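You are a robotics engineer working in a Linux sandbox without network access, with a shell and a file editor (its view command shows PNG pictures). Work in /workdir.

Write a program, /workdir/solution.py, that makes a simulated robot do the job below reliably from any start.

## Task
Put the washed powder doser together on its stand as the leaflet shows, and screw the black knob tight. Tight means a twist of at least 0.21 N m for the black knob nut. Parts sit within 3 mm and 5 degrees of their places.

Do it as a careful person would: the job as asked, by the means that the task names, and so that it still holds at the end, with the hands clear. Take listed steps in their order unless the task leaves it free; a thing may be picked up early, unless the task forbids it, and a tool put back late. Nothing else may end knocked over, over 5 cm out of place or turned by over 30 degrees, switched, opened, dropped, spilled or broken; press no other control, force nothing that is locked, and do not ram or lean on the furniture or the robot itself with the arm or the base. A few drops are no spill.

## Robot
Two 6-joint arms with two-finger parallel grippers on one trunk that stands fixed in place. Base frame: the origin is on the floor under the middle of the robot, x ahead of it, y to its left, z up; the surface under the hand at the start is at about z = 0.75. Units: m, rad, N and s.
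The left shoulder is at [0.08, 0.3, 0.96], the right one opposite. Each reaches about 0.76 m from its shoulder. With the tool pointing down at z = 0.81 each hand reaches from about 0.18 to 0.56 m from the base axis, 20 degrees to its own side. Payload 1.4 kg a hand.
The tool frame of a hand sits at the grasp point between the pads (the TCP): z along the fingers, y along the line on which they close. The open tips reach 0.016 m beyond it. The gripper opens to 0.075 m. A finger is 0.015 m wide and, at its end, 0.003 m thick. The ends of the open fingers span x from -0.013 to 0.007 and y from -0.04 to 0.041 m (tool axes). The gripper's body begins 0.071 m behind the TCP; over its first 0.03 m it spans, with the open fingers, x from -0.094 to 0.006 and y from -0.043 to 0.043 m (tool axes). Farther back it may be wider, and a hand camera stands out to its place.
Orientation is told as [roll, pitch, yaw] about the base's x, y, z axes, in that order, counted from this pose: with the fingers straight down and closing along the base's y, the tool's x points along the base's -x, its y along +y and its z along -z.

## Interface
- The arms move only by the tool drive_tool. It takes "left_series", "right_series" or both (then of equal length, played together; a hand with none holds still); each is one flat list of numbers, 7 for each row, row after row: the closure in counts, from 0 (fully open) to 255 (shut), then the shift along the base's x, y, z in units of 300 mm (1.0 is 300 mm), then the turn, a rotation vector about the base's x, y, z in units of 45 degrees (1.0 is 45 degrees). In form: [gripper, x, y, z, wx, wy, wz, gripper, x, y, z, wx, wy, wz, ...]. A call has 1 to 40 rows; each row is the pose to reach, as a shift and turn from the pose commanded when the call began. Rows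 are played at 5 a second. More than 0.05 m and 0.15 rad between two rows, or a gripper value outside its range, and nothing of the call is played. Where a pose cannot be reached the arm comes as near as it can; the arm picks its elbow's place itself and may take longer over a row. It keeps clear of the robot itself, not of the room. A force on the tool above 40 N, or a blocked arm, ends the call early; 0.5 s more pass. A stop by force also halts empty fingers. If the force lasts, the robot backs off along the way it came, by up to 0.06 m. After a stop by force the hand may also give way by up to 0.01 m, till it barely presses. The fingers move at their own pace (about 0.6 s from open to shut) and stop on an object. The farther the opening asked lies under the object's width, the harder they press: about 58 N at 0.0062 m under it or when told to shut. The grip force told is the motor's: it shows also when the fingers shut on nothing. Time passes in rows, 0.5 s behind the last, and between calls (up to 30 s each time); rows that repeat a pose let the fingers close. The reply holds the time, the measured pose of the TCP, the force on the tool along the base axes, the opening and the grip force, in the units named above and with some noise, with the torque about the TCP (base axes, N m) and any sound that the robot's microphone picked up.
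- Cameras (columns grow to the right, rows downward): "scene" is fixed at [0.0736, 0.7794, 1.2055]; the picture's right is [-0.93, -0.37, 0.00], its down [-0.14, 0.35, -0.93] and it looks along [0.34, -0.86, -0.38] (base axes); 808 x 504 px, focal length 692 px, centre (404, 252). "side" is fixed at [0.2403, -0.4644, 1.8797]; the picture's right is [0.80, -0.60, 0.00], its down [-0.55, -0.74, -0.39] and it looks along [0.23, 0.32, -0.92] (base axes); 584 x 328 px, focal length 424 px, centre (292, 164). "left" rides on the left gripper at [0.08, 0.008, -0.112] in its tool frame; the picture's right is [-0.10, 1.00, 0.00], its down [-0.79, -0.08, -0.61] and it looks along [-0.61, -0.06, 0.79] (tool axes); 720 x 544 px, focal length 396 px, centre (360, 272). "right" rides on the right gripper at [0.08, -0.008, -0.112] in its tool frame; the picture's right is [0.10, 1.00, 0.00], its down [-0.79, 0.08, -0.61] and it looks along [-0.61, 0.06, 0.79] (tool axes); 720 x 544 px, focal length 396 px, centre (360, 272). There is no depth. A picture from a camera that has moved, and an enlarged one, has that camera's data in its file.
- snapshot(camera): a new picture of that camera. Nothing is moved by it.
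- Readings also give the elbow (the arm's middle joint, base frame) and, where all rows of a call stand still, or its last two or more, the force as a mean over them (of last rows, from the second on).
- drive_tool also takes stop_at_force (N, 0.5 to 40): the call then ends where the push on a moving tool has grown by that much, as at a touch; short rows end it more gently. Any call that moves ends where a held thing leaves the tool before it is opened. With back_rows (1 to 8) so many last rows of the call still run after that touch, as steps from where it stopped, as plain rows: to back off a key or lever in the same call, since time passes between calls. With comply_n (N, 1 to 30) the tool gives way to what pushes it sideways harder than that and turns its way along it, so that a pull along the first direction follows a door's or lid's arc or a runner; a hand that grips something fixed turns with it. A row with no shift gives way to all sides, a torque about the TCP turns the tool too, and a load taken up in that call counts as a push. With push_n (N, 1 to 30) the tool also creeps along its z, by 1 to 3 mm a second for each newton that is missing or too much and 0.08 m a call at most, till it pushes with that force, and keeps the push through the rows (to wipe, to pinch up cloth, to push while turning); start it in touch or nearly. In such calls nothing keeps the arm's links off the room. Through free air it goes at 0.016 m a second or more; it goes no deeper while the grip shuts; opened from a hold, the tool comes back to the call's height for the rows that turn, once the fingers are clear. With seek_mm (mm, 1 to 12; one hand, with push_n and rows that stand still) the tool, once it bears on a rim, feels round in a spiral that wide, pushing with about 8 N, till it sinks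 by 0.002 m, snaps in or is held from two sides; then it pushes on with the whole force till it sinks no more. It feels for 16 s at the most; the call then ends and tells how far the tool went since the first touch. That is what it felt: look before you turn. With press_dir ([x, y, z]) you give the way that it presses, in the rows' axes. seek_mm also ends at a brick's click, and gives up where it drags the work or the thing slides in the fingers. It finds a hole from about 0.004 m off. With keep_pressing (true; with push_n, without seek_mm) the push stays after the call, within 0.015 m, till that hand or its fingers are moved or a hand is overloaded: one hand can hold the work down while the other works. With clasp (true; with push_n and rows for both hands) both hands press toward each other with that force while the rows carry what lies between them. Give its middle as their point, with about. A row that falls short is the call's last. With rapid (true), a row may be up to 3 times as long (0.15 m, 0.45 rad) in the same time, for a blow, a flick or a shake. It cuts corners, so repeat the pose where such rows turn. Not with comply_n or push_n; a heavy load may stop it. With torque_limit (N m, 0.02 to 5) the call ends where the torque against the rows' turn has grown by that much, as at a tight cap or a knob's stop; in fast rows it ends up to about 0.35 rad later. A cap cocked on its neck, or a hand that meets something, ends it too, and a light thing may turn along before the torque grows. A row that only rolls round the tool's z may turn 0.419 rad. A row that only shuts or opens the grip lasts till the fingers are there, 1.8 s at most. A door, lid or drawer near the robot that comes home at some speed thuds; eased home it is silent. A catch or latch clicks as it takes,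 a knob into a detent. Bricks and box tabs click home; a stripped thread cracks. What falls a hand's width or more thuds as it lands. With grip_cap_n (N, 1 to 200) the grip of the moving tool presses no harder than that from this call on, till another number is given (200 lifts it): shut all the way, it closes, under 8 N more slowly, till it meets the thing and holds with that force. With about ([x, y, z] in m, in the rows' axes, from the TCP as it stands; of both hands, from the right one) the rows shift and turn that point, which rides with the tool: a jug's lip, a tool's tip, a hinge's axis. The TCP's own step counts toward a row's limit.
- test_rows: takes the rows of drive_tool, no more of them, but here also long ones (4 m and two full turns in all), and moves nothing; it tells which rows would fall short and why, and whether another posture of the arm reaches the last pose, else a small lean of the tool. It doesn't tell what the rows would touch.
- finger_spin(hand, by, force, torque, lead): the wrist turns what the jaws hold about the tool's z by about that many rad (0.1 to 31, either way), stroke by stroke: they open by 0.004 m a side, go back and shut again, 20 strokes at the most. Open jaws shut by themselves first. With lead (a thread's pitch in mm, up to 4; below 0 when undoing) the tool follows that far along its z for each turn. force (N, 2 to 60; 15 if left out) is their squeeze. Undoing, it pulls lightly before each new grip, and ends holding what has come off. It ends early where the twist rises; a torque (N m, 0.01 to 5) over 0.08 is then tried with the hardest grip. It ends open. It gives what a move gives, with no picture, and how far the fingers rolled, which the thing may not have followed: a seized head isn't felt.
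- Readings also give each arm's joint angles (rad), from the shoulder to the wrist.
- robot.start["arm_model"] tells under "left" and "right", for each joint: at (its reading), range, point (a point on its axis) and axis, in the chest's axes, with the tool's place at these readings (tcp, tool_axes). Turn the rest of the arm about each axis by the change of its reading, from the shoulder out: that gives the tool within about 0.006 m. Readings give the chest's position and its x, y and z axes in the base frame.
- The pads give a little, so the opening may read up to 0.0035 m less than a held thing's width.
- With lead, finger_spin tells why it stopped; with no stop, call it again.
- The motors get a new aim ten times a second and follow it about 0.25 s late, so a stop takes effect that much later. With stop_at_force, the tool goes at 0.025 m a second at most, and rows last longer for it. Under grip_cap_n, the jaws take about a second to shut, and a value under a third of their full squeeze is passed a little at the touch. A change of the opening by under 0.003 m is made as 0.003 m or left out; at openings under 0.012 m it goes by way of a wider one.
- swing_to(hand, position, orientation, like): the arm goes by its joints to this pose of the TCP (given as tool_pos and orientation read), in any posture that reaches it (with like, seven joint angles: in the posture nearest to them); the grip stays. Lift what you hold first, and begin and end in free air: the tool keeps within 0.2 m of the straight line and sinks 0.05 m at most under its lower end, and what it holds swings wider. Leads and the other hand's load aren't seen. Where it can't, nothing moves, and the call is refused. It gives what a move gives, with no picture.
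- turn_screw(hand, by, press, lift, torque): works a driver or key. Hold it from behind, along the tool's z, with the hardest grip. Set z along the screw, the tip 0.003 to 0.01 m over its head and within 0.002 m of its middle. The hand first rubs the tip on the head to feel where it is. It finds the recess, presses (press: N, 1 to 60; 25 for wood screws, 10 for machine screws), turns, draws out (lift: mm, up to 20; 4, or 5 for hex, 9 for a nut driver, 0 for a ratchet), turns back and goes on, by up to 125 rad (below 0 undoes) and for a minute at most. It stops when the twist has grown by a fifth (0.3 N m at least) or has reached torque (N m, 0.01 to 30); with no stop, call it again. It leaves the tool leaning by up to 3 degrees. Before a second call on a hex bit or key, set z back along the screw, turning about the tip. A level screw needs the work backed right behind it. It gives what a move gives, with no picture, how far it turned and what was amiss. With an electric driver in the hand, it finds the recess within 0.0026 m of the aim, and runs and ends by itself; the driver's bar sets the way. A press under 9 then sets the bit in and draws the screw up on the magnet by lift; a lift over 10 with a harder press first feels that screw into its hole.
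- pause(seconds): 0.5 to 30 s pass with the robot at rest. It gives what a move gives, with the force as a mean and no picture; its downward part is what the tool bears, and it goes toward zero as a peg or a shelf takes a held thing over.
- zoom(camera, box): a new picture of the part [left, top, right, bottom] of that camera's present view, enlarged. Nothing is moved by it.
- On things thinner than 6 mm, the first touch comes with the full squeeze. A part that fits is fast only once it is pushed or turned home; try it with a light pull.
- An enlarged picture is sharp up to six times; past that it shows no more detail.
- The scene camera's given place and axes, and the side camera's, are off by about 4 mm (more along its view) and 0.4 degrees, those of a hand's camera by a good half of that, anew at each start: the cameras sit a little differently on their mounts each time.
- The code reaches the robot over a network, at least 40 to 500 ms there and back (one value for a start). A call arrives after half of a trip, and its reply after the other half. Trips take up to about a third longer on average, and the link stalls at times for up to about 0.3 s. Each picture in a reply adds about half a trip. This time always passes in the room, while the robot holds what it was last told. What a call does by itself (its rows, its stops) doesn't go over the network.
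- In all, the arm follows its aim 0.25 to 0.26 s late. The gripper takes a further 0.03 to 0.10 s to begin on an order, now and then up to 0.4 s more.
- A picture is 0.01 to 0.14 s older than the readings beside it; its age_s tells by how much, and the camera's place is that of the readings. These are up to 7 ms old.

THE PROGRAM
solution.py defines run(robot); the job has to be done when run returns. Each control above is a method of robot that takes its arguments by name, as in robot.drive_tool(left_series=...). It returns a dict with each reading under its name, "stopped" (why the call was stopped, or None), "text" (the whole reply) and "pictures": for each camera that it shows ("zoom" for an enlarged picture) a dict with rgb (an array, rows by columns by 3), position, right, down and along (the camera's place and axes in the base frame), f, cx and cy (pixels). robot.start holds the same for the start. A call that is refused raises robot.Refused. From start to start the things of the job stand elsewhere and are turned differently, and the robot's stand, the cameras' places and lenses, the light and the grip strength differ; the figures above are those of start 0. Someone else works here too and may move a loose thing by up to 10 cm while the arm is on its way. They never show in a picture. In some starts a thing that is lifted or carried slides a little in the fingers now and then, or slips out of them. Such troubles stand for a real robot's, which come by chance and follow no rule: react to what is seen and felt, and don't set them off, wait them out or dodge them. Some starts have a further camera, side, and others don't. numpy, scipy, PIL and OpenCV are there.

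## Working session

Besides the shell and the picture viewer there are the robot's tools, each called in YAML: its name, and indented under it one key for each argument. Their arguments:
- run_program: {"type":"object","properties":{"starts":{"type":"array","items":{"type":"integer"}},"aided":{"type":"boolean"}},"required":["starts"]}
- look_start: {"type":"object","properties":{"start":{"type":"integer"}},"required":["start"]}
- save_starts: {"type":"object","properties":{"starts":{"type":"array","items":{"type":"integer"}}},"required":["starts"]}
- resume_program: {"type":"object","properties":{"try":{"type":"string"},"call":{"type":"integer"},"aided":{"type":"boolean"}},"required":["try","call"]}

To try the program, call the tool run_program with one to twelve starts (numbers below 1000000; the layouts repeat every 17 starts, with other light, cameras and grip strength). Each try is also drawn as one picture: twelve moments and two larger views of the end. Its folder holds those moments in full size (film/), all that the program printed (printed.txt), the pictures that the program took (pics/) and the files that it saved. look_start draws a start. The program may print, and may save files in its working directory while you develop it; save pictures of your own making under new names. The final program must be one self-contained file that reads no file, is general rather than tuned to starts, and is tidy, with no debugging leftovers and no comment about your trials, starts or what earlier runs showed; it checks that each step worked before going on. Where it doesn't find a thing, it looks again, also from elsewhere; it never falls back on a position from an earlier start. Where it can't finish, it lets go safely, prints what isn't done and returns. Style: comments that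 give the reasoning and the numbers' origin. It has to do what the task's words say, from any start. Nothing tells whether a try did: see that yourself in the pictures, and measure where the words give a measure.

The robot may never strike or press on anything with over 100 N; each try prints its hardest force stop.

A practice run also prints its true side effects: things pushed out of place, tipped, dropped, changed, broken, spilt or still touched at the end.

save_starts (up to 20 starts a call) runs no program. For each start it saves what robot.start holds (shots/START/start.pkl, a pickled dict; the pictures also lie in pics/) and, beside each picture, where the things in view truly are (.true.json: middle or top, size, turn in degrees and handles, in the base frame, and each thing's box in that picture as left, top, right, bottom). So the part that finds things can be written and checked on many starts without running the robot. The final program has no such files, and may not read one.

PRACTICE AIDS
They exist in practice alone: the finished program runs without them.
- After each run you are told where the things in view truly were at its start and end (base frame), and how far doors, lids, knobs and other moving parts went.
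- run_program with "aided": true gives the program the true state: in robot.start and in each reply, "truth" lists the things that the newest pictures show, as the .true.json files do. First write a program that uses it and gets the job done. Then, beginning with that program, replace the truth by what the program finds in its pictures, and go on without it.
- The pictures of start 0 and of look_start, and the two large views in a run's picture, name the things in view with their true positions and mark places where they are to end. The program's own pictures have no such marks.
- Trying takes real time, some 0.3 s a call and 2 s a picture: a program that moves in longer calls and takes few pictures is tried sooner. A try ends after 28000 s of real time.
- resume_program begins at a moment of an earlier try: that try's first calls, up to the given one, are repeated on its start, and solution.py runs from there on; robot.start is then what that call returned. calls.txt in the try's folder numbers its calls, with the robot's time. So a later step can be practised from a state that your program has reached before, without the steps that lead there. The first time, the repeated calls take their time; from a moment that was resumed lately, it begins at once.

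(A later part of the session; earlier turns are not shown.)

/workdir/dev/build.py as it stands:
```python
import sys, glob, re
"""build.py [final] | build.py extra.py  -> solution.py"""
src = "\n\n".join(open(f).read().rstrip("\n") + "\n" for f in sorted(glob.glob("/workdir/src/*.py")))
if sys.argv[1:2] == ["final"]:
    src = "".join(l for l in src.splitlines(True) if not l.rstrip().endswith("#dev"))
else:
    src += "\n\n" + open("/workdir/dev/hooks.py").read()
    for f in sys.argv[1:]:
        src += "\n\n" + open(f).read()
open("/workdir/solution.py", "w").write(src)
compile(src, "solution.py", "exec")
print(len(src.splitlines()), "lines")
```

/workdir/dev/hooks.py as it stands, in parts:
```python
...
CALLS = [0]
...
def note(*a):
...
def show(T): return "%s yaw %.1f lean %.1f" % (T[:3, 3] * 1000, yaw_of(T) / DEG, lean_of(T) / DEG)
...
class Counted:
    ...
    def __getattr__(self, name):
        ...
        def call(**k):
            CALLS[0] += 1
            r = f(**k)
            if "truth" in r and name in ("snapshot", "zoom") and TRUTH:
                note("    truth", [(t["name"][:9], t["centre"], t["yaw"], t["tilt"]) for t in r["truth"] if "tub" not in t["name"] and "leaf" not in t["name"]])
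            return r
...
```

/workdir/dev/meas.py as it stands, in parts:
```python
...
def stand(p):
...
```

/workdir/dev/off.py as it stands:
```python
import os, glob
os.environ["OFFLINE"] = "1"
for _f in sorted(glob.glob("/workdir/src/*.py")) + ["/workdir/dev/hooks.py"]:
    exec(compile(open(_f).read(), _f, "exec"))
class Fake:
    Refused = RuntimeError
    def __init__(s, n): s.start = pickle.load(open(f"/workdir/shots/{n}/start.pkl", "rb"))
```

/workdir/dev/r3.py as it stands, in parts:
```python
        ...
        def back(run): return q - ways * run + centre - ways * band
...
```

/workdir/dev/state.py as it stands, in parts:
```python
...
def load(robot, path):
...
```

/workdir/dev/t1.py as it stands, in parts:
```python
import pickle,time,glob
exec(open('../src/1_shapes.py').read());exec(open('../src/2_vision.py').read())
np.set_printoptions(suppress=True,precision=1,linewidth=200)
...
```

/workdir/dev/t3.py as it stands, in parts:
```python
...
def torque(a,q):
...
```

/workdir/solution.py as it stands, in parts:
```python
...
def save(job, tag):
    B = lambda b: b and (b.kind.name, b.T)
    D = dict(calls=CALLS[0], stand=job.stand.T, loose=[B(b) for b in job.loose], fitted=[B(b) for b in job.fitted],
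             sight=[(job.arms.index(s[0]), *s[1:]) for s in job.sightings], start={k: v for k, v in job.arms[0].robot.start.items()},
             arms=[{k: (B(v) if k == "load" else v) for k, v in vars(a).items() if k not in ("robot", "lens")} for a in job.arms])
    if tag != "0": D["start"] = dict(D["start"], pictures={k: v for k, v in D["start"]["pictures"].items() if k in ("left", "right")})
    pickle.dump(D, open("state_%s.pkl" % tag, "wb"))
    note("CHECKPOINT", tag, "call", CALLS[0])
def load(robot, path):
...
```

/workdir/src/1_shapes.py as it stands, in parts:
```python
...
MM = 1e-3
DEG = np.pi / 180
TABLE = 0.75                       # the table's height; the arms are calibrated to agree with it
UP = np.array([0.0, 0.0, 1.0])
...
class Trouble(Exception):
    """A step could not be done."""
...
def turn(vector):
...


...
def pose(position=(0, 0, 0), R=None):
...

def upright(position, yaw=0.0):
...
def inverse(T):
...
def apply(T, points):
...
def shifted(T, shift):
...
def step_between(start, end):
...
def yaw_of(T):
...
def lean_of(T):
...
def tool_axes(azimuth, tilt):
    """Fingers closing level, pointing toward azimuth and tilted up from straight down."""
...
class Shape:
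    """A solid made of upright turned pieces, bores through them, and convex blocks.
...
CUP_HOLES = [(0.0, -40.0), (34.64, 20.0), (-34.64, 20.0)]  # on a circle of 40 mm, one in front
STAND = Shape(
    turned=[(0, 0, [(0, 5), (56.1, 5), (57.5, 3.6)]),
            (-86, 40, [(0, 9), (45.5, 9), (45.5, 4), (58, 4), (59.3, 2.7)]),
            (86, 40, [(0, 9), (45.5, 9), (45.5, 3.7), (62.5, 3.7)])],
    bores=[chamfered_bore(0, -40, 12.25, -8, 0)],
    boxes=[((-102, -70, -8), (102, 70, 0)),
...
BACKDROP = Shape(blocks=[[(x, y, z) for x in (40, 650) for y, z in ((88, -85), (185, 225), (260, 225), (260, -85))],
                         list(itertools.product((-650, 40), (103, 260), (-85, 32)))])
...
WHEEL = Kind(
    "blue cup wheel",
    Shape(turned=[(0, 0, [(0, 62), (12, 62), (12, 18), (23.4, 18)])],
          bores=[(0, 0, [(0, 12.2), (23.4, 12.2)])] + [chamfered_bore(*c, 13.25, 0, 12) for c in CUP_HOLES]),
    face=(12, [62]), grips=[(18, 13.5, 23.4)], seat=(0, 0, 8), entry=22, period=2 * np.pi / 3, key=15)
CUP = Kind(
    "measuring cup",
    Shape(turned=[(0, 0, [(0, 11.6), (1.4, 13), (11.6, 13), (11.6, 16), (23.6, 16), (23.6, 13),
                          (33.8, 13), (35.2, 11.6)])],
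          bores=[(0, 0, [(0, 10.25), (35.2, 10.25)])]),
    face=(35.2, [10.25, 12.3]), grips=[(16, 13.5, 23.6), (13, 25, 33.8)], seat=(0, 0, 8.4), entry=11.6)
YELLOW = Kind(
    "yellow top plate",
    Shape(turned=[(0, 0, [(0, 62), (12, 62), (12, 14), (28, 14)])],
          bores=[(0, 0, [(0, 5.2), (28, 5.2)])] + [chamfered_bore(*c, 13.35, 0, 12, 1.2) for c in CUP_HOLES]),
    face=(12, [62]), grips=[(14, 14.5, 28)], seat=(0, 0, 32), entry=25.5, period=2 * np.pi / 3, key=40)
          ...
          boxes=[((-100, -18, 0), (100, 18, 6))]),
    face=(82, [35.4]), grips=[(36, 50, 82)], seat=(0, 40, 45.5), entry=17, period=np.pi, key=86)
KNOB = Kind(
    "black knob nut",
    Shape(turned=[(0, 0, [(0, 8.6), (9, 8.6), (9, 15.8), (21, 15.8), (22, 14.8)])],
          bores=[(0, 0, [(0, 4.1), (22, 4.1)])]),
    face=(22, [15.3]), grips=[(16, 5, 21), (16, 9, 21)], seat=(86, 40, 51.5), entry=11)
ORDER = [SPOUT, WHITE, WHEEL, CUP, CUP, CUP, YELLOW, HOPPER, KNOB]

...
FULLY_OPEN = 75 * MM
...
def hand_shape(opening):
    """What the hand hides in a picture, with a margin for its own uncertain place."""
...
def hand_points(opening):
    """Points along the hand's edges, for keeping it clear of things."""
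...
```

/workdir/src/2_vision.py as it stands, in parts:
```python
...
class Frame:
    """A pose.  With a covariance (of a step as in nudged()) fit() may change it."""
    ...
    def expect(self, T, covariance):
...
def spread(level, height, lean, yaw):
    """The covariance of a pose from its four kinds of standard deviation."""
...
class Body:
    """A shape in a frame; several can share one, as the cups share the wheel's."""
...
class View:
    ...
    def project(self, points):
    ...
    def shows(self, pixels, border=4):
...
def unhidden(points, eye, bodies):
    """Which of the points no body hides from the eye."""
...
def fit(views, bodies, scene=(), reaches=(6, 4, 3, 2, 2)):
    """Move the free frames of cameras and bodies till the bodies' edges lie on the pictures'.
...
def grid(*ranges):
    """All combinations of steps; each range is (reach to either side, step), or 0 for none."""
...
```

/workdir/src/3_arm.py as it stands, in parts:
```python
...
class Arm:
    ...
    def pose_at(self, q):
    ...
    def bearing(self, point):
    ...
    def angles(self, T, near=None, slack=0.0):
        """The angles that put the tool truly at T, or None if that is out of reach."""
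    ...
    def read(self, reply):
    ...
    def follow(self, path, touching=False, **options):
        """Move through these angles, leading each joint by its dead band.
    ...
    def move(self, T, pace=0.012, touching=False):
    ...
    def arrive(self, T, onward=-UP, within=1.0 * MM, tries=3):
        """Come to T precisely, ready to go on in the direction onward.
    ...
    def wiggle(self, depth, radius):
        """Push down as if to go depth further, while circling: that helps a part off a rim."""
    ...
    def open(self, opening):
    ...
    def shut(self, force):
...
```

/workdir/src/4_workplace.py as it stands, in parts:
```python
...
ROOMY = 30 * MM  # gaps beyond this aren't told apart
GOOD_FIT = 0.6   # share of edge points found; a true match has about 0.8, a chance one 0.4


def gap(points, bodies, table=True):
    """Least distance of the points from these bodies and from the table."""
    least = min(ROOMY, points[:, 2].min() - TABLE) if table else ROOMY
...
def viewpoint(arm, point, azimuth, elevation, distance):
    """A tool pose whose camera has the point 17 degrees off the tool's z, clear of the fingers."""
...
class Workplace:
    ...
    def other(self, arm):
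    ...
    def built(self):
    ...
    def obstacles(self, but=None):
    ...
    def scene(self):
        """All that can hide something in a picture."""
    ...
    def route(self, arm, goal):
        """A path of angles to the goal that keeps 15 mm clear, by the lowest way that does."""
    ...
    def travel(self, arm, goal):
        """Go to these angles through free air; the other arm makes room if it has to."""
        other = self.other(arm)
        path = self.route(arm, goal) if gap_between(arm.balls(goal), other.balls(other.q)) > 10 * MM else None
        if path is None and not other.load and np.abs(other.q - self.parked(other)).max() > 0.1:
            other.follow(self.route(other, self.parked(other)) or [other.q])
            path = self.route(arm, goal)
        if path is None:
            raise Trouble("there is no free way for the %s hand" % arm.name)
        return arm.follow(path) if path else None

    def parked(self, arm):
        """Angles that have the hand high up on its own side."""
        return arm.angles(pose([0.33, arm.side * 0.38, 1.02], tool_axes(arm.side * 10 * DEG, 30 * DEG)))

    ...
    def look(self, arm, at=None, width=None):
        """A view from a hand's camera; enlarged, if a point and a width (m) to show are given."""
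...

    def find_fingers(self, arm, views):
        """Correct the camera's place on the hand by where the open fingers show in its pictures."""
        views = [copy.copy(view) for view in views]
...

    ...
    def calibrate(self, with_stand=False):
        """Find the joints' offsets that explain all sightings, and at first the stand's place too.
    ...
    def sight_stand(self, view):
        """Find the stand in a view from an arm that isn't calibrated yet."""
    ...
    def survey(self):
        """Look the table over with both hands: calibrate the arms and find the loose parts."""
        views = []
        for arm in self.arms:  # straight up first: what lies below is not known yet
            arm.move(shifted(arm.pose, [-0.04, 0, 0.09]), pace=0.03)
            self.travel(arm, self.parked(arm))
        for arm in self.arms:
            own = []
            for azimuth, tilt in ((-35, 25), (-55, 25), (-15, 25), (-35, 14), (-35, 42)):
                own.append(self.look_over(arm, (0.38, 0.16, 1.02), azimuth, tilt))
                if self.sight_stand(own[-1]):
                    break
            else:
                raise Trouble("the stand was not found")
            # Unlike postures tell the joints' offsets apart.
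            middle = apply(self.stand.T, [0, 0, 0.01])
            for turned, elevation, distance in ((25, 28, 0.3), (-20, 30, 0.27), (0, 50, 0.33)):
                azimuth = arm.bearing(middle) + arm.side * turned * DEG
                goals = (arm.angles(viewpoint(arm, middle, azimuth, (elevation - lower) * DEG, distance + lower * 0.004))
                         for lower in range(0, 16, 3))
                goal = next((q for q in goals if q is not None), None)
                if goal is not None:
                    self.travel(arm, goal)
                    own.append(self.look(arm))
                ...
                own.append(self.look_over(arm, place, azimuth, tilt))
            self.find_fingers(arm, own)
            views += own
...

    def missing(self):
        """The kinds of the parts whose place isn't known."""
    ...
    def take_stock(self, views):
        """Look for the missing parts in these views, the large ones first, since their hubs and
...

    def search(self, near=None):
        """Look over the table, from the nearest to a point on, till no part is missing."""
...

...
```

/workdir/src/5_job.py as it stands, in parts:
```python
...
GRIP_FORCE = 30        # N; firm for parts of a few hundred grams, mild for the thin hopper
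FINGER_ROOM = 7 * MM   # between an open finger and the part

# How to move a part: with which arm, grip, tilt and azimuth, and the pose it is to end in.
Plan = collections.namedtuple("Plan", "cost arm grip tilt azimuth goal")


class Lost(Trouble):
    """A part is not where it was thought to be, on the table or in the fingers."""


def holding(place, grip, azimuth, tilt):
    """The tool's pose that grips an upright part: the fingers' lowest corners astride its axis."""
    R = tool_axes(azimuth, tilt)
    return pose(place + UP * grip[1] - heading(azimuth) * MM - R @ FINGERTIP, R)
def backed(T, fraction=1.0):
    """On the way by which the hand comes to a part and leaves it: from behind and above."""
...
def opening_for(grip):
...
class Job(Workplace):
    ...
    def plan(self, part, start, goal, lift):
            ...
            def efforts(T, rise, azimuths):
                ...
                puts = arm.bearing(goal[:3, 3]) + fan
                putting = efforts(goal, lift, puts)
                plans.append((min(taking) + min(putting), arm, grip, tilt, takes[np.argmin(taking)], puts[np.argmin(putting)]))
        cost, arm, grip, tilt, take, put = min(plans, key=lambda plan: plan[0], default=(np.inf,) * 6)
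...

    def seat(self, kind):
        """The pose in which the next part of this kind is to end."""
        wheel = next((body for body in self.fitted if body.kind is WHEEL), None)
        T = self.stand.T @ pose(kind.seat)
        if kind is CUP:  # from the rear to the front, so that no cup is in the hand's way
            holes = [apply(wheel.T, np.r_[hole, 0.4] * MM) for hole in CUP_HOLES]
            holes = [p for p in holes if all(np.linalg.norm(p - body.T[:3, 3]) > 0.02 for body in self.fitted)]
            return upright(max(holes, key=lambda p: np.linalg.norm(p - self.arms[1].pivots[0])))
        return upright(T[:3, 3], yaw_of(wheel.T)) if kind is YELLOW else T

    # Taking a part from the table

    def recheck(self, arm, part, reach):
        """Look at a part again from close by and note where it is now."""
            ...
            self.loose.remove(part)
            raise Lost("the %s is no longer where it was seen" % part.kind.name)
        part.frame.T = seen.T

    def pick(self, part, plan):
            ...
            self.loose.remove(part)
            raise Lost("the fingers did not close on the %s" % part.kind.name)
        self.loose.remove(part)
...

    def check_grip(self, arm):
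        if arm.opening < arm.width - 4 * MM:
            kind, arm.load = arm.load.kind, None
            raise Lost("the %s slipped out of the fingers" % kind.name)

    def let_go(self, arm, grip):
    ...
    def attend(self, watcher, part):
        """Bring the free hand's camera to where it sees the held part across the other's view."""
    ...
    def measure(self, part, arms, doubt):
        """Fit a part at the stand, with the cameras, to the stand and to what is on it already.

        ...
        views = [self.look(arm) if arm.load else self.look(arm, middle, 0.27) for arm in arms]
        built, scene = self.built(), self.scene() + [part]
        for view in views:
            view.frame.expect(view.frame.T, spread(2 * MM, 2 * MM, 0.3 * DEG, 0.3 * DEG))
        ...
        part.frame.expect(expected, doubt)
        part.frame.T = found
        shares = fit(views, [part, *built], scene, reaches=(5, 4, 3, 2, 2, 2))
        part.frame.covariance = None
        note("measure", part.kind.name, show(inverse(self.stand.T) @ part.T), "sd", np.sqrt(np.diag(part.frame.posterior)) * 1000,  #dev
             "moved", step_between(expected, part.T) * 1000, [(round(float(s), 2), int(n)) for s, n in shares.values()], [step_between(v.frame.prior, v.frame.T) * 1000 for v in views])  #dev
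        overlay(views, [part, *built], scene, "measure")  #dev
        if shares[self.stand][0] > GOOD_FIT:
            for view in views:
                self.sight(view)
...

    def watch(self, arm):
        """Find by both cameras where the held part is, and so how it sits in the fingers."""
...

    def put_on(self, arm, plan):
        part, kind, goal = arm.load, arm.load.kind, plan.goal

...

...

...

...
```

View /tmp/k.jpg

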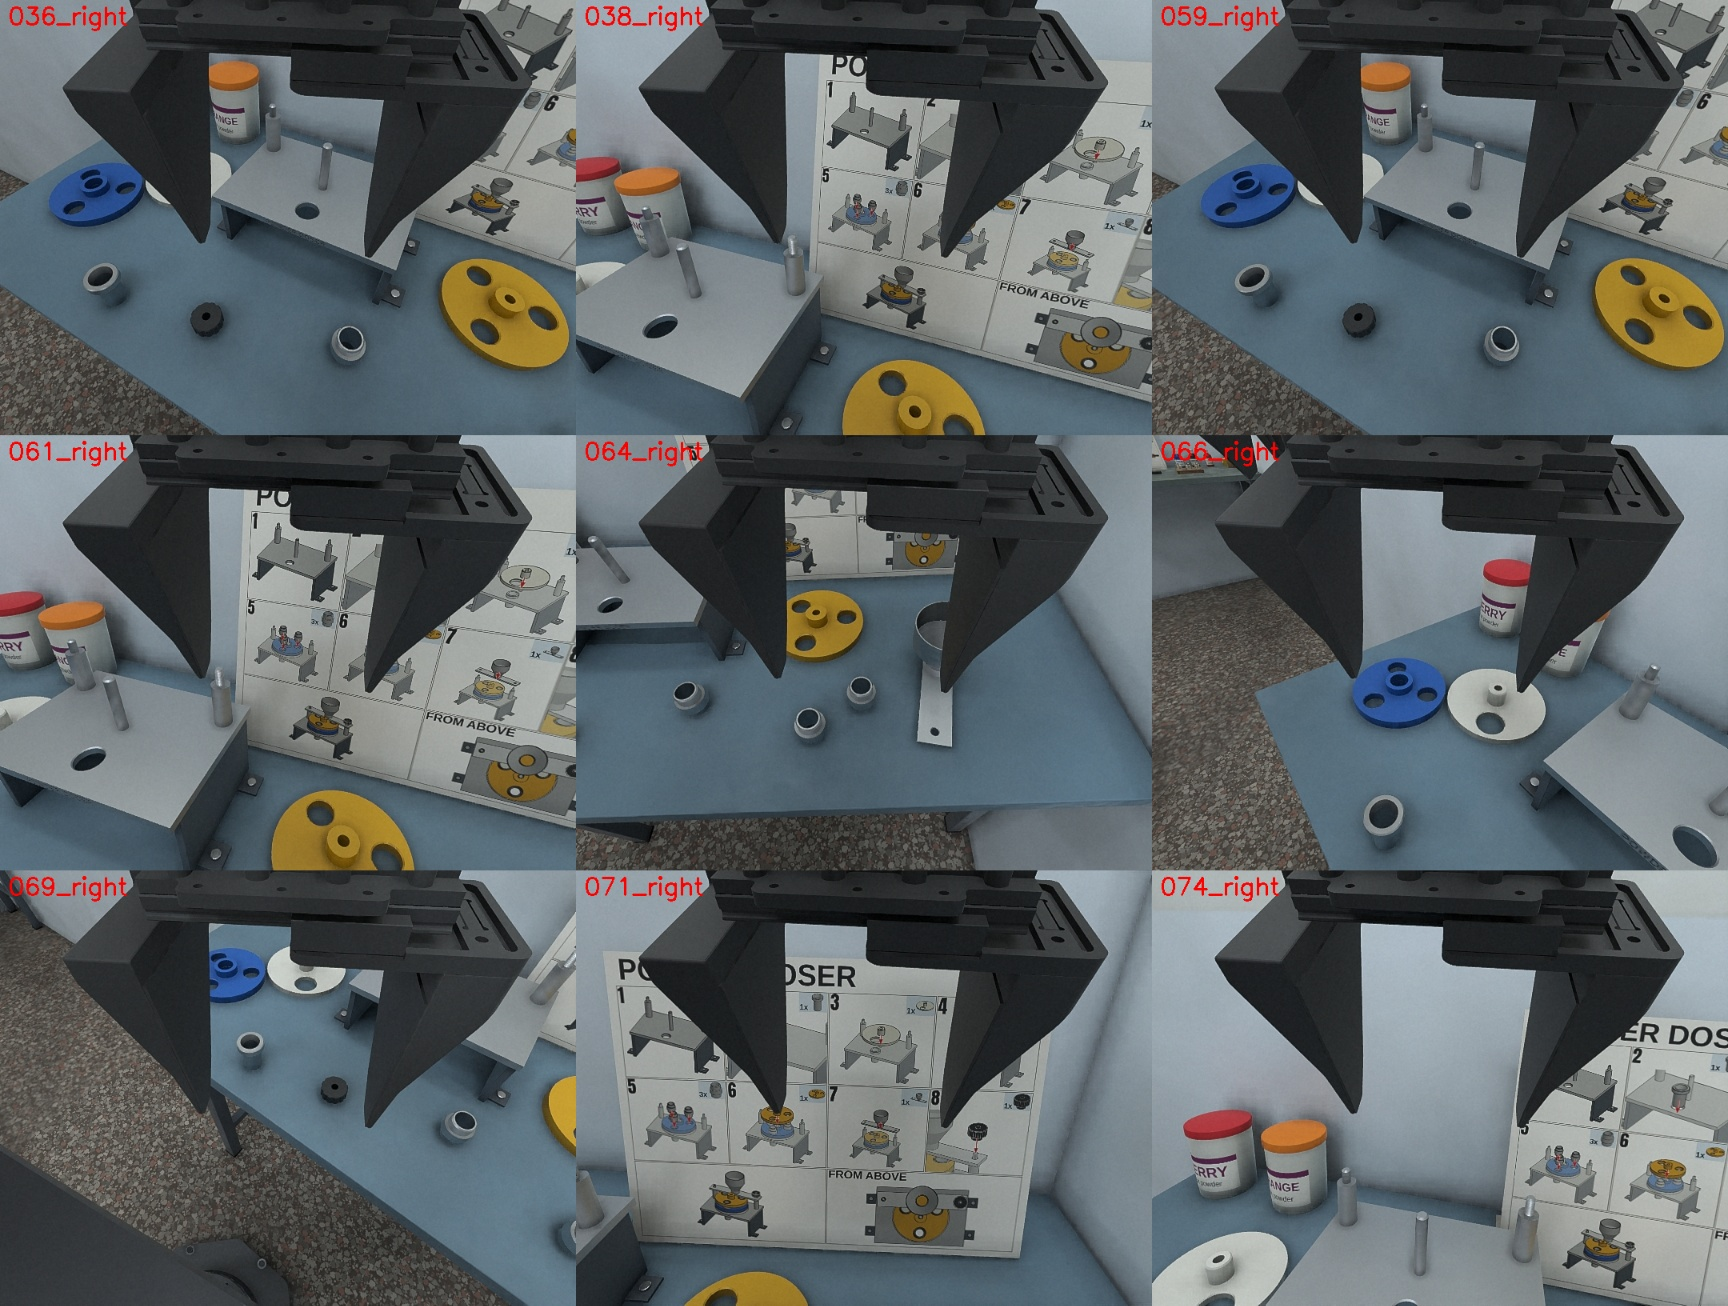

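```bash
cd /workdir; ls shots | head -30; ls shots/2 shots/2/pics; python3 - <<'E'
import json,glob,collections
P=collections.defaultdict(list)
for n in range(17):
    seen={}
    for f in glob.glob(f'/workdir/shots/{n}/pics/*.true.json'):
        d=json.load(open(f)); d=d if isinstance(d,list) else d.get('things',d)
        for t in d: seen[(t['name'],tuple(t['centre']))]=t
    for (name,c),t in seen.items(): P[name].append(c)
import numpy as np
for k,v in P.items(): v=np.array(v); print(k,len(v),v.min(0),v.max(0))
E
```

```text
0
1
10
11
12
13
14
15
16
2
3
4
5
6
7
8
9
shots/2:
pics
start.pkl

shots/2/pics:
000_left.json
000_left.png
000_left.true.json
000_right.json
000_right.png
000_right.true.json
000_scene.json
000_scene.png
000_scene.true.json
000_side.json
000_side.png
000_side.true.json
outlet spout 17 [ 0.359 -0.002  0.772] [0.497 0.224 0.772]
white wear plate 17 [ 0.541 -0.019  0.765] [0.626 0.301 0.765]
blue cup wheel 17 [0.393 0.114 0.762] [0.529 0.351 0.762]
measuring cup 51 [ 0.303 -0.456  0.768] [ 0.532 -0.009  0.768]
yellow top plate 17 [ 0.493 -0.444  0.764] [ 0.666 -0.148  0.764]
powder hopper 17 [ 0.386 -0.597  0.791] [ 0.668 -0.33   0.791]
black knob nut 17 [ 0.374 -0.119  0.761] [0.505 0.153 0.761]
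leaflet 17 [ 0.627 -0.572  0.899] [ 0.834 -0.223  0.899]
berry powder tub 16 [0.654 0.119 0.806] [0.767 0.439 0.806]
orange powder tub 14 [0.681 0.06  0.806] [0.762 0.317 0.806]
```

```bash
cd /workdir; python3 - <<'E'
p='src/1_shapes.py'; s=open(p).read()
s=s.replace('''    face=(82, [35.4]), grips=[(36, 50, 82)], seat=(0, 40, 45.5), entry=17, period=np.pi, key=86)''',
'''    face=(82, [35.4]), grips=[(36, 50, 82)], seat=(0, 40, 45.2), entry=17, period=np.pi, key=86)''')
s=s.replace('''    face=(22, [15.3]), grips=[(16, 5, 21), (16, 9, 21)], seat=(86, 40, 51.5), entry=11)
''','''    face=(22, [15.3]), grips=[(16, 6, 21), (16, 9, 21)], seat=(86, 40, 58.4), entry=4.1)
THREAD = 7.25 * MM  # the knob's seat is where its thread begins; it is screwed down this far from there
LEAD = 1.25 * MM    # for each turn: M8
''')
open(p,'w').write(s)

p='src/4_workplace.py'; s=open(p).read()
s=s.replace('''GOOD_FIT = 0.6   # share of edge points found; a true match has about 0.8, a chance one 0.4
''','''GOOD_FIT = 0.6   # share of edge points found; a true match has about 0.8, a chance one 0.4
# Points on the left half of the table whose views between them show all of that half.  The first
# two show most of it.
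SPOTS = [(0.46, 0.14), (0.48, 0.44), (0.6, 0.3), (0.36, 0.3), (0.6, 0.05), (0.58, 0.58), (0.38, 0.6), (0.36, 0.02)]
''')
old=s[s.index('        for arm in self.arms:\n            own = []'):s.index('            self.find_fingers(arm, own)')]
new='''        for arm in self.arms:
            own = []
            for azimuth, tilt in ((35, 25), (55, 25), (15, 25), (35, 42)):
                T = pose([0.38, arm.side * 0.16, 1.02], tool_axes(-arm.side * azimuth * DEG, tilt * DEG))
                self.travel(arm, arm.angles(T))
                own.append(self.look(arm))
                if self.sight_stand(own[-1]):
                    break
            else:
                raise Trouble("the stand was not found")
            # Unlike postures tell the joints' offsets apart.
            middle = apply(self.stand.T, [0, 0, 0.01])
            for turned, elevation, distance in ((25, 28, 0.3), (-20, 30, 0.27), (0, 50, 0.33)):
                if self.face(arm, middle, arm.bearing(middle) + arm.side * turned * DEG, elevation, distance):
                    own.append(self.look(arm))
                    self.sight_stand(own[-1])
            for x, y in SPOTS[:2]:
                if self.face(arm, np.array([x, arm.side * y, TABLE])):
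                    own.append(self.look(arm))
'''
s=s.replace(old,new)
old=s[s.index('    def search(self'):]
new='''    def search(self, kind, near=None):
        """Look over the table, from a point outward, till no part is missing.

        Only a part of this kind has to be found; the others are wanted so as to keep clear of them.
        """
        spots = [np.array([x, side * y, TABLE]) for x, y in SPOTS[2:] + SPOTS[:2] for side in (-1, 1)]
        if near is not None:
            spots = sorted(spots + [np.r_[near[:2], TABLE]], key=lambda spot: np.linalg.norm(spot - near))
        views = []
        for spot in spots:
            arm = self.arms[int(spot[1] < 0)]
            if not self.missing():
                return
            if arm.opening < FULLY_OPEN - 2 * MM:
                arm.open(FULLY_OPEN)
            if self.face(arm, spot, arm.bearing(spot) / 2):
                views.append(self.look(arm))
                self.take_stock(views[-2:])
        if not any(part.kind is kind for part in self.loose):
            raise Trouble("the %s was not found" % kind.name)
'''
s=s.replace(old,new)
s=s.replace('''    def find_fingers(self, arm, views):''','''    def face(self, arm, point, azimuth=0.0, elevation=60, distance=0.37):
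        """Turn a hand's camera on a point, from lower down where the arm can't reach so high."""
        for lower in range(0, elevation - 12, 3):
            q = arm.angles(viewpoint(arm, point, azimuth, (elevation - lower) * DEG, distance + lower * 4 * MM))
            if q is not None and gap(apply(arm.pose_at(q), hand_points(FULLY_OPEN)), self.obstacles()) > 20 * MM:
                self.travel(arm, q)
                return True
        return False

    def find_fingers(self, arm, views):''')
open(p,'w').write(s)
E
cat > dev/t7.py <<'E'
exec(open('off.py').read()); exec(open('state.py').read())
class R: Refused=RuntimeError; start=None
job=load(R,'/workdir/runs/008_start0/state_0.pkl')
job.loose=[]
P=grid((.24,.02),(.7,.02),0)+[.48,0,TABLE]
cover={}
def travel(arm,q): arm.q=q
job.travel=travel
ring=Shape.ring(0,0,0,1)[0][::1500]
for k,(x,y) in enumerate(SPOTS):
  for arm in job.arms:
    spot=np.array([x,arm.side*y,TABLE])
    ok=job.face(arm,spot,0 if k<2 else arm.bearing(spot)/2)
    T=arm.pose; print(spot*100,ok,T[:3,3]*100,np.arccos(-T[2,2])/DEG)
    v=copy.copy(arm.lens); v.frame=Frame(T@arm.mount); hand=Body(hand_shape(.075),Frame(T))
    for name,h,r in (('cup',.035,.016),('hop',.082,.036)):
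        pts=(P[:,None]+UP*h+ring*r).reshape(-1,3)
        vis=(v.shows(v.project(pts))&unhidden(pts,v.eye,[hand,job.stand])).reshape(len(P),-1).mean(1)>.8
        vis&=np.linalg.norm(P-v.eye,axis=1)<.6
        cover.setdefault((name,k<2),np.zeros(len(P),int)).__iadd__(vis)
for key,c in cover.items():
    print(key)
    for row in c.reshape(25,-1)[::-1]: print(''.join(str(v) if v else '.' for v in row[::-1]))
E
cd dev; python3 t7.py
```

```text
[46.0 14.0 75.0] True [37.6 13.5 98.1] 13.000000002207102
[ 46.0 -14.0  75.0] True [ 37.9 -13.1  97.5] 13.000152079215534
[48.0 44.0 75.0] True [39.6 43.5 98.1] 13.000000001225835
[ 48.0 -44.0  75.0] True [ 39.9 -43.1  97.5] 13.00000341932071
[60.0 30.0 75.0] True [51.6 29.5 98.1] 13.000000397936798
[ 60.0 -30.0  75.0] True [ 51.9 -29.1  97.5] 13.000000257097522
[36.0 30.0 75.0] True [27.6 29.5 98.1] 13.000000343823228
[ 36.0 -30.0  75.0] True [ 27.9 -29.1  97.5] 13.000000111058872
[60.0  5.0 75.0] True [48.0  7.1 99.1] 19.000000490820415
[60.0 -5.0 75.0] True [48.3 -6.7 98.5] 19.000000335587895
[58.0 58.0 75.0] True [46.3 54.5 99.1] 19.00000023119835
[ 58.0 -58.0  75.0] True [ 46.8 -54.3  98.5] 19.00000011773591
[38.0 60.0 75.0] True [30.4 56.4 98.1] 13.000000001809376
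[ 38.0 -60.0  75.0] True [ 30.8 -56.2  97.5] 13.000005178153684
[36.0  2.0 75.0] True [28.0  4.6 98.1] 13.000000000082002
[36.0 -2.0 75.0] True [28.2 -4.2 97.5] 13.000014800330122
('cup', True)
.........11111111111....11111111111...........1....11111111111........1
1........11111111111....11112111111................1111211111........11
11.......11112221111....11122211111................1112222111.......111
111......1112222211.....11332221111................1122222211......1111
1111......122222221.....1333322211..................222222221.....11111
11111.....122222222.....2333332221.................1222222211....111111
111111....1122222221...22333333222............11..11222222211...1111111
1111111...11122222211.222333333331............11111122222211....1111111
11111111..111222221112122333333321............11121122222211...11111111
111111111111112222212221233333322.............112211222221111.111111111
1111111111111122222222222333332222..12222222..1222222222211111111111111
11111111111111122222222222333222222222222333222222222222111111111111111
.111111111111112222222222233322222222222223322222222222211111111111111.
..1111111111111122222222222322222222222222232222222222211111111111111..
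..1111111111111112222222222122222222222222212222222222111111111111111..
...11111111111111222222222111222222222222211122222222211111111111111...
..........11111111222222211111222222222221111122222221111111...........
....................1111.11111122222222211111.1111.....................
...............................11111111................................
.......................................................................
.......................................................................
.......................................................................
.......................................................................
.......................................................................
.......................................................................
('hop', True)
..........111111111......111111111.....................................
..........111111111......111111111..................11111111...........
..........111111111......111111111.....1.1..........11111211...........
..........11121111.......111122111...................1112211..........1
1..........1122111.......21122221....................1122211.........11
11.........1112211......113222221....................1222111........111
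111........1112221......123322211....................1222111.......1111
1111.......1111221......123332111...................1122111.......1111.
.1111......11112211....112333221..............1....11121111......11111.
..11111....111112111..1111333222..............11..111121111.....11111..
..11111...11111112111211112322221.............1111112111111....111111..
...1111111111111121122111221222221............112211121111111.111111...
...111111.1111111122222222111222211..........112222221111111.1111111...
....111111111111112222221111112222222222211111222222211111111111111....
....11111111111111122222111111222222222211111122222211111111111111.....
.....1111111111111122222111111122222222111111112222111111111111111.....
...........11111111122211111111122222221111111112221111111.............
....................11....11111112222211111............................
...................................11..................................
.......................................................................
.......................................................................
.......................................................................
.......................................................................
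.......................................................................
.......................................................................
('cup', False)
1111122222211.11122333432211..34333443331..111234333221111112222221111.
.112233222211211122334433211.12332211........1123333211112112222332211.
1222223222212222233455533331222332211........11244443221221222223222211
122222322222223444455555554422234221.........12445554433222222233222211
12222222222222344445665555544334422...........2447654443322222232222211
2222222222222333445555555555444442............2445655443322222232222212
2222222222222333445554555665444442............2444555443332222232222222
2222233312223333444544556665544442............2444455433332222233322222
2222333322223333444443455665544442............2333444433333223233332222
2223333322223333444323444555554443..32111221..3333234433333232233333222
22233333222222222443223444444544553243211222..3332234322222222233333222
22223333222321111222111233244434566665444333223221122211123322333332222
22222322212221111221111223223344455554445332232211112211122211223322222
1111122222222211122111122212344434444444442212221111211112222222221111.
.111112222222221123111122111333344444433343112221122311122222222211111.
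.111112222222222232222122212223334444433322112232222231222222222211111.
1111111222222222232222233222223333444333322223332222232222222222111111.
11111112222222223322222333322233334433333223333222222332222222221111111
11111111222222223222222223333333333433333333332222222232222222211111111
11111111122222112222222222233333333233333333222222222221122222111111111
11111111121111112222222222222333332223333322222222222221111122111111111
1111111...111111112222222222222332222233222222222222211111111...1111111
111..............111222222222222122222122222222222211..............1111
......................1111122221111211122221111111.....................
.......................11111111111...11111111111.......................
('hop', False)
.111111221.....11122232221.....13444432......1122322211.....122211111..
..111112211....11122222211.....23342432.....111223221111...112211111...
..1122112111...112223332111...1223322321.....11233321111..1112211111...
.11222111111111112342234211..122221...........1431242211111112111111...
1112221112111111344533445321122222.............32224221121112211111....
1211221111212222344433345423222222.............23223432222222111222.1..
112222111122222324423334553332223..............3222132332222211122221..
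112222111112222334322234554333222..............433223333222211112322112
212223211112223334322223554333433.............2322223333322111113322122
222223311111223333222222434444433.............2222222233322111123322222
222222321111122221222222323434334.............2222211122221111223222222
2222223221111211111111111113422244............1111111112221112223222221
1222222111..11111.11111111112222344..........1.111111.11111.11232222211
.1111111111.11111.111111.1111.2333443232211111.11111..11111111111111111
..111111212211111.111111.1111.2222443222.11111.11111..11112211211111...
...1111112222211..111111.111121232343221111111.11111.1.1122222111111...
1.11111112222211.21111111111222133323322221112.1111211.1222222111111.1.
.11111111122222222222111111222222322233232211111222222122222211111111..
.11111111122222112222222212222323222223322222222222221212222211111111..
11111111111221111122222222222223222222332233222222222111122211111111111
1111111111.111111111222222222222222222223322222222211111111..1111111111
111111......11111111112222222221222222222222222221111111111.....1111111
11................111111222222111122221112222222111.................111
..........................12211111121111111111.........................
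...........................1111111...1111111...........................
```

```bash
cd /workdir; python3 - <<'E'
p='src/4_workplace.py'; s=open(p).read()
s=s.replace("SPOTS = [(0.46, 0.14), (0.48, 0.44), (0.6, 0.3), (0.36, 0.3),","SPOTS = [(0.43, 0.14), (0.45, 0.44), (0.36, 0.3), (0.6, 0.3),")
open(p,'w').write(s)

p='src/5_job.py'; s=open(p).read()
s=s.replace('''                putting = efforts(goal, lift, puts)
''','''                # The knob is put on from the right, which leaves room for its first turn.
                putting = efforts(goal, lift, puts) + (fan[-1] - fan) * 2.5 * (kind is KNOB)
''')
old=s[s.index('    def seat(self, kind):'):s.index('    # Taking a part from the table')]
new='''    def seat(self, kind):
        """The next part of this kind as it is to end up.  Cups and top plate go with the wheel."""
        wheel = next((body for body in self.fitted if body.kind is WHEEL), None)
        if kind is CUP:  # from the rear to the front, so that no cup is in the hand's way
            seats = [Body(kind.shape, wheel.frame, pose(np.r_[hole, 0] * MM + kind.seat - WHEEL.seat), kind)
                     for hole in CUP_HOLES]
            seats = [seat for seat in seats if all(np.linalg.norm(seat.middle - b.middle) > 0.02 for b in self.fitted)]
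            return max(seats, key=lambda seat: np.linalg.norm(seat.middle - self.arms[1].pivots[0]))
        if kind is YELLOW:
            return Body(kind.shape, wheel.frame, pose(kind.seat - WHEEL.seat), kind)
        return Body(kind.shape, Frame(self.stand.T @ pose(kind.seat)), kind=kind)

'''
s=s.replace(old,new)
s=s.replace('''# How to move a part: with which arm, grip, tilt and azimuth, and the pose it is to end in.
Plan = collections.namedtuple("Plan", "cost arm grip tilt azimuth goal")


class Lost(Trouble):
    """A part is not where it was thought to be, on the table or in the fingers."""
''','''# How to move a part: with which arm, grip, tilt and azimuth, and the pose it is to end in.
Plan = collections.namedtuple("Plan", "cost arm grip tilt azimuth goal")


class Lost(Trouble):
    """A part is not where it was thought to be, on the table or in the fingers."""

    def __init__(self, part, what):
        super().__init__("the %s %s" % (part.kind.name, what))
        self.place = part.T[:3, 3]
''')
s=s.replace('''raise Lost("the %s is no longer where it was seen" % part.kind.name)''','''raise Lost(part, "is no longer where it was seen")''')
s=s.replace('''raise Lost("the fingers did not close on the %s" % part.kind.name)''','''raise Lost(part, "was not between the fingers")''')
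s=s.replace('''            kind, arm.load = arm.load.kind, None
            raise Lost("the %s slipped out of the fingers" % kind.name)''','''            part, arm.load = arm.load, None
            part.frame.T = arm.pose @ arm.grasp
            raise Lost(part, "slipped out of the fingers")''')
s=s.replace('''        built, scene = self.built(), self.scene() + [part]
''','''        built, scene = [body for body in self.built() if body is not part], self.scene() + [part]
''')
s=s.replace('''        part.frame.T = found
        shares = fit(views, [part, *built], scene, reaches=(5, 4, 3, 2, 2, 2))
        part.frame.covariance = None
''','''        part.frame.T = found
        for wheel in built:
            if wheel.kind is WHEEL:  # nothing keeps it from turning
                wheel.frame.expect(wheel.T, spread(1e-6, 1e-6, 1e-6, 1 * DEG))
        shares = fit(views, [part, *built], scene, reaches=(5, 4, 3, 2, 2, 2))
        for body in [part, *built]:
            body.frame.covariance = None
''')
old=s[s.index('    def put_on(self'):]
new='''    def put_on(self, arm, seat):
        """Line the held part up over its seat and let it down."""
        part, kind = arm.load, arm.load.kind

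        def above(height):
            return shifted(seat.T, UP * height) @ inverse(arm.grasp)

        def height():
            return (arm.pose @ arm.grasp)[2, 3] - seat.T[2, 3]

        self.travel(arm, arm.angles(above(kind.entry + 22 * MM), slack=0.03))
        self.check_grip(arm)
        self.attend(self.other(arm), part)
        arm.arrive(above(kind.entry + 8 * MM), within=2 * MM, tries=2)
        for attempt in range(10):
            self.watch(arm)
            miss = step_between(part.T, seat.T)
            aside = np.linalg.norm(miss[:2]) + 0.5 * kind.key * abs(miss[5])
            note("lined up?", miss * 1000, "aside", aside * 1000, "gap", (height() - kind.entry) * 1000)  #dev
            if aside < (1.2 + 0.15 * attempt) * MM and lean_of(part.T) < (1.2 + 0.2 * attempt) * DEG:
                # The fingertips may land on the stand before the part does; it slides the rest.
                floor = max(0, -gap(apply(above(0), hand_points(round(arm.opening, 3))), self.built()))
                if self.lower(arm, lambda: height() - floor) and (kind is not KNOB or self.start_thread(arm, seat)):
                    return
                arm.move(shifted(arm.pose, UP * max(kind.entry + 8 * MM - height(), 0)), touching=True)
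            arm.arrive(above(kind.entry + 5 * MM), tries=2)
        raise Trouble("the %s would not go in" % kind.name)

    def lower(self, arm, height):
        """Let the held part down onto its seat.  Returns whether it got there."""
        entry = arm.load.kind.entry
        while True:
            before = height()
            wanted = max(min(before - 10 * MM, entry - 6 * MM), before - 25 * MM, -3 * MM)
            wanted = -3 * MM if wanted < 5 * MM else wanted
            arm.move(shifted(arm.pose, UP * (wanted - before)), pace=0.005, touching=True)
            self.check_grip(arm)
            note("lowered", before * 1000, wanted * 1000, height() * 1000)  #dev
            if height() > max(wanted + 2.5 * MM, 1.5 * MM):
                before = height()
                arm.wiggle(10 * MM, 3 * MM)
                self.check_grip(arm)
                note("wiggled", before * 1000, height() * 1000)  #dev
                if height() > max(before - 2 * MM, 2.5 * MM):
                    return False
            if height() < 2.5 * MM:
                return True

    # The knob

    def sweep(self, arm, tilt):
        """The longest clockwise run of azimuths in which the open hand can be at the knob."""
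        top, grip = self.stand.T @ pose(KNOB.seat), KNOB.grips[0]
        obstacles = [body for body in self.obstacles() if body.kind is not KNOB]
        points = hand_points(opening_for(grip))

        def possible(azimuth):
            high, low = (holding(top[:3, 3] - UP * down, grip, azimuth, tilt) for down in (-5 * MM, THREAD))
            q = arm.angles(high, slack=-0.08)
            return q is not None and gap(apply(low, points) + np.outer(points[:, 2] > 0, UP * 4 * MM), obstacles) > 7 * MM

        azimuths = arm.bearing(top[:3, 3]) + np.arange(80, -81, -4) * DEG
        return max((list(run) for ok, run in itertools.groupby(azimuths, possible) if ok), key=len, default=[])

    def swing(self, arm, T, angle, touching):
        """Carry the tool from the pose T round the knob's post, counterclockwise by the angle."""
        post, path = self.stand.T @ pose(KNOB.seat), [arm.q]
        for turned in np.linspace(0, angle, 2 + int(abs(angle) / 0.13))[1:]:
            path.append(arm.angles(post @ upright((0, 0, 0), turned) @ inverse(post) @ T, path[-1], slack=0.045))
            if path[-1] is None:
                raise Trouble("the hand can't go round the knob")
        arm.follow(path[1:], touching)

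    def start_thread(self, arm, seat):
        """Give the held knob its first turn, pressing lightly.  Returns whether it sits square."""
        self.clear(self.other(arm))
        T = arm.pose
        azimuth, tilt = np.arctan2(T[1, 2], T[0, 2]), np.arccos(-T[2, 2])
        self.swing(arm, shifted(T, -UP * 3 * MM), min([azimuth, *self.sweep(arm, tilt)]) - azimuth, touching=True)
        self.check_grip(arm)
        knob = Body(KNOB.shape, Frame(seat.T), kind=KNOB)
        share = self.measure(knob, [arm], spread(2 * MM, 3 * MM, 2 * DEG, 1e-4))
        if share > GOOD_FIT and knob.T[2, 3] < seat.T[2, 3] + 1.5 * MM and lean_of(knob.T) < 3 * DEG:
            return True
        arm.move(shifted(arm.pose, UP * 15 * MM), touching=True)
        arm.move(shifted(T, UP * 15 * MM))
        self.attend(self.other(arm), arm.load)
        return False

    def tighten(self):
        """Screw the knob down, stroke by stroke.

        Out there the fingers can't point straight down, so the wrist can't spin the knob;
        instead the tilted hand swings round the post, lets go, and swings back.
        """
        knob, grip = self.fitted[-1], KNOB.grips[0]
        post = apply(self.stand.T, KNOB.seat - UP * THREAD)
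        arm, tilt, azimuths = max(((arm, tilt, self.sweep(arm, tilt)) for arm in self.arms for tilt in np.arange(40, 66, 5) * DEG),
                                  key=lambda choice: len(choice[2]))
        if len(azimuths) < 6:
            raise Trouble("no hand has room to turn the knob")
        first, stroke = azimuths[0], min(azimuths[0] - azimuths[-1], 85 * DEG)
        advance = LEAD * stroke / (2 * np.pi)
        note("TIGHTEN", arm.name, tilt / DEG, first / DEG, stroke / DEG)  #dev

        def at(turned, height):
            return holding(post + UP * height, grip, first - turned, tilt)

        self.clear(self.other(arm))
        arm.open(opening_for(grip))
        self.travel(arm, arm.angles(backed(at(0, THREAD), 0.7), slack=0.045))
        arm.move(at(0, THREAD))
        left, frictions = THREAD, []
        for count in range(int(2 * THREAD / advance)):
            if count % 5 == 0 or left < 3 * advance:
                knob.frame.T = upright(post + UP * left)
                if self.measure(knob, [arm], spread(1 * MM, 3 * MM, 1 * DEG, 1e-4)) < GOOD_FIT - 0.1:
                    self.let_go(arm, grip)
                    raise Lost(self.fitted.pop(), "is not on its post")
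                note("LEFT", left * 1000, (knob.T[2, 3] - post[2]) * 1000)  #dev
                left = knob.T[2, 3] - post[2]
            # While the knob runs free the grip is light, so that it would slip before it strips.
            # Then the twist is read every 8 degrees, in which it grows by about 0.15 N m.
            free = left > advance + 0.25 * MM
            arm.shut(GRIP_FORCE if free else 1.5 * GRIP_FORCE)
            steps = np.linspace(0, stroke, 2 if free else 2 + int(stroke / (8 * DEG)))
            for before, after in zip(steps, steps[1:]):
                self.swing(arm, at(before, left - 1.5 * MM), before - after, touching=True)
                if free or not frictions:
                    frictions.append(arm.torque[2])
                elif arm.torque[2] - np.median(frictions) > TWIST:
                    note("TIGHT", arm.torque[2], np.median(frictions))  #dev
                    return self.let_go(arm, grip)
            left -= advance
            arm.open(opening_for(grip))
            self.swing(arm, at(stroke, max(left, 0)), stroke, touching=False)
        self.let_go(arm, grip)
        raise Trouble("the knob did not come tight")

    # The whole job

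    def assemble(self, kind):
        """Put one part in its place and see that it is there."""
        seat = self.seat(kind)
        options = [(self.plan(part, part.T, seat.T, kind.entry + 24 * MM), part) for part in self.loose if part.kind is kind]
        plan, part = min((o for o in options if o[0]), key=lambda o: o[0].cost, default=(None, None))
        if plan is None:
            raise Trouble("no hand can bring the %s to the stand" % kind.name)
        note("PLAN", kind.name, plan.cost, plan.arm.name, plan.grip * 1000, plan.tilt / DEG, plan.azimuth / DEG, show(plan.goal))  #dev
        seat.offset = inverse(seat.frame.T) @ plan.goal
        self.pick(part, plan)
        self.put_on(plan.arm, seat)
        self.let_go(plan.arm, plan.grip)
        part.frame.T = seat.T
        if kind is not KNOB:
            share = self.measure(part, self.arms, spread(2 * MM, 3 * MM, 2 * DEG, 3 * DEG if kind.period else 1e-4))
            miss = step_between(seat.T, part.T)
            note("SEATED", kind.name, miss * 1000, share)  #dev
            if share < GOOD_FIT - 0.1 or np.linalg.norm(miss[:3]) > 2.2 * MM or lean_of(part.T) > 3 * DEG:
                raise Trouble("the %s is not seated" % kind.name)
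        if kind is WHEEL:
            seat = Body(kind.shape, Frame(upright(seat.T[:3, 3], yaw_of(part.T))), kind=kind)
        self.fitted.append(seat)
        self.calibrate()

    def step(self, kind):
        """One step of the leaflet; a part that has been moved or has slipped is looked for anew."""
        for attempt in range(6):
            try:
                self.assemble(kind)
                return self.tighten() if kind is KNOB else None
            except Lost as lost:
                note("LOST", lost, lost.place * 1000)  #dev
                self.search(kind, lost.place)
        raise Trouble("the %s was lost again and again" % kind.name)
'''
s=s.replace(old,new)
s=s.replace('''FINGER_ROOM = 7 * MM   # between an open finger and the part
''','''FINGER_ROOM = 7 * MM   # between an open finger and the part
TWIST = 0.38           # N m over the wrist's own friction: the 0.21 asked, and the reading's error
''')
open(p,'w').write(s)

p='src/4_workplace.py'; s=open(p).read()
s=s.replace('''        if path is None and not other.load and np.abs(other.q - self.parked(other)).max() > 0.1:
            other.follow(self.route(other, self.parked(other)) or [other.q])
            path = self.route(arm, goal)
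''','''        if path is None and not other.load:
            self.clear(other)
            path = self.route(arm, goal)
''')
s=s.replace('''    def parked(self, arm):''','''    def clear(self, arm):
        """Take an arm out of the way."""
        if np.abs(arm.q - self.parked(arm)).max() > 0.1:
            arm.follow(self.route(arm, self.parked(arm)) or [arm.q])

    def parked(self, arm):''')
open(p,'w').write(s)
E
cat > dev/state.py <<'E'
KINDS = {k.name: k for k in ORDER}
def save(job, tag):
    wheel = next((b for b in job.fitted if b.kind is WHEEL), None)
    B = lambda b: b and (b.kind.name, b.frame.T, b.offset, bool(wheel and b is not wheel and b.frame is wheel.frame))
    D = dict(calls=CALLS[0], stand=job.stand.T, loose=[B(b) for b in job.loose], fitted=[B(b) for b in job.fitted],
             sight=[(job.arms.index(s[0]), *s[1:]) for s in job.sightings], start={k: v for k, v in job.arms[0].robot.start.items()},
             arms=[{k: (B(v) if k == "load" else v) for k, v in vars(a).items() if k not in ("robot", "lens")} for a in job.arms])
    D["start"] = dict(D["start"], pictures={k: v for k, v in D["start"]["pictures"].items() if k in ("left", "right")})
    pickle.dump(D, open("state_%s.pkl" % tag, "wb"))
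    note("CHECKPOINT", tag, "call", CALLS[0])
def load(robot, path):
    D = pickle.load(open(path, "rb"))
    robot = Counted(robot); robot.start = D["start"]; CALLS[0] = D["calls"]
    job = Job(robot)
    def B(b):
        if not b: return b
        if len(b) == 2: return Body(KINDS[b[0]].shape, Frame(b[1]), kind=KINDS[b[0]])
        return Body(KINDS[b[0]].shape, next(x.frame for x in job.fitted if x.kind is WHEEL) if b[3] else Frame(b[1]), b[2], KINDS[b[0]])
    job.stand = Body(STAND, Frame(D["stand"])); job.backdrop = Body(BACKDROP, job.stand.frame)
    job.loose = [B(b) for b in D["loose"]]
    for b in D["fitted"]: job.fitted.append(B(b))
    job.sightings = [(job.arms[s[0]], *s[1:]) for s in D["sight"]]
    for a, d in zip(job.arms, D["arms"]):
        vars(a).update(d); a.load = B(a.load)
    return job
E
cat > dev/r2.py <<'E'
import traceback
def run(robot):
    global TRUTH
    TRUTH = True
    job = Job(Counted(robot))
    try:
        job.survey(); job.search(ORDER[0]); save(job, "0")
        for n, kind in enumerate(ORDER):
            job.step(kind); save(job, str(n + 1))
        for arm in job.arms: job.clear(arm)
        print("DONE")
    except Exception:
        note(traceback.format_exc()); print(traceback.format_exc()[-300:])
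        for c in ("scene", "left", "right"): job.arms[0].robot.snapshot(camera=c)
E
cat > dev/r5.py <<'E'
import traceback
def run(robot):
    global TRUTH
    TRUTH = True
    job = load(robot, "/workdir/runs/008_start0/state_8.pkl")
    try:
        job.step(KNOB)
        for arm in job.arms: job.clear(arm)
        print("DONE")
    except Exception:
        note(traceback.format_exc()); print(traceback.format_exc()[-300:])
E
python3 - <<'E'
p='/workdir/dev/hooks.py'; s=open(p).read()
s=s.replace('''[(t["name"][:9], t["centre"], t["yaw"], t["tilt"]) for t in r["truth"] if "tub" not in t["name"] and "leaf" not in t["name"]]''',
 '''"; ".join("%s %d,%d,%d y%d t%d" % (t["name"].split()[-1] if "plate" not in t["name"] else t["name"].split()[0], *(round(x * 1000) for x in t["centre"]), t["yaw"], t["tilt"]) for t in r["truth"] if "leaf" not in t["name"])''')
open(p,'w').write(s)
E
python3 dev/build.py dev/state.py dev/r5.py
```

```text
1715 lines
```

resume_program:
  try: "008_start0"
  call: 298
  aided: true

```text
start 0: the program ran to its end; ended at 972 s after 155 calls; force stops 0; side effects: none; picture: runs/012_start0/film.png
truly, at the start (base frame, m): outlet spout middle [0.386, 0.071, 0.772], turned -69.0 degrees; white wear plate middle [0.59, 0.178, 0.765], turned -64.0 degrees; blue cup wheel middle [0.456, 0.236, 0.762], turned -83.0 degrees; measuring cup middle [0.44, -0.146, 0.768], turned -95.0 degrees; measuring cup middle [0.41, -0.291, 0.768], turned -80.0 degrees; measuring cup middle [0.423, -0.345, 0.768], turned -77.0 degrees; yellow top plate middle [0.577, -0.307, 0.764], turned -113.0 degrees; powder hopper middle [0.548, -0.474, 0.791], turned -2.0 degrees; black knob nut middle [0.457, 0.0, 0.761], turned 116.0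 degrees; leaflet middle [0.73, -0.394, 0.899], turned -91.0 degrees; berry powder tub middle [0.738, 0.276, 0.806], turned -94.0 degrees; orange powder tub middle [0.737, 0.151, 0.806], turned -106.0 degrees
truly, at the end (base frame, m): outlet spout middle [0.539, -0.072, 0.821], turned -93.0 degrees; white wear plate middle [0.579, -0.073, 0.85], turned -91.0 degrees; blue cup wheel middle [0.579, -0.073, 0.855], turned -91.0 degrees; measuring cup middle [0.599, -0.038, 0.861], turned -90.0 degrees; measuring cup middle [0.599, -0.107, 0.861], turned -57.0 degrees; measuring cup middle [0.538, -0.073, 0.861], turned -44.0 degrees; yellow top plate middle [0.579, -0.072, 0.881], turned -90.0 degrees; powder hopper middle [0.62, -0.072, 0.921], turned 90.0 degrees; black knob nut middle [0.618, -0.159, 0.897], turned 114.0 degrees; leaflet middle [0.73, -0.394, 0.899], turned -91.0 degrees
DONE
```

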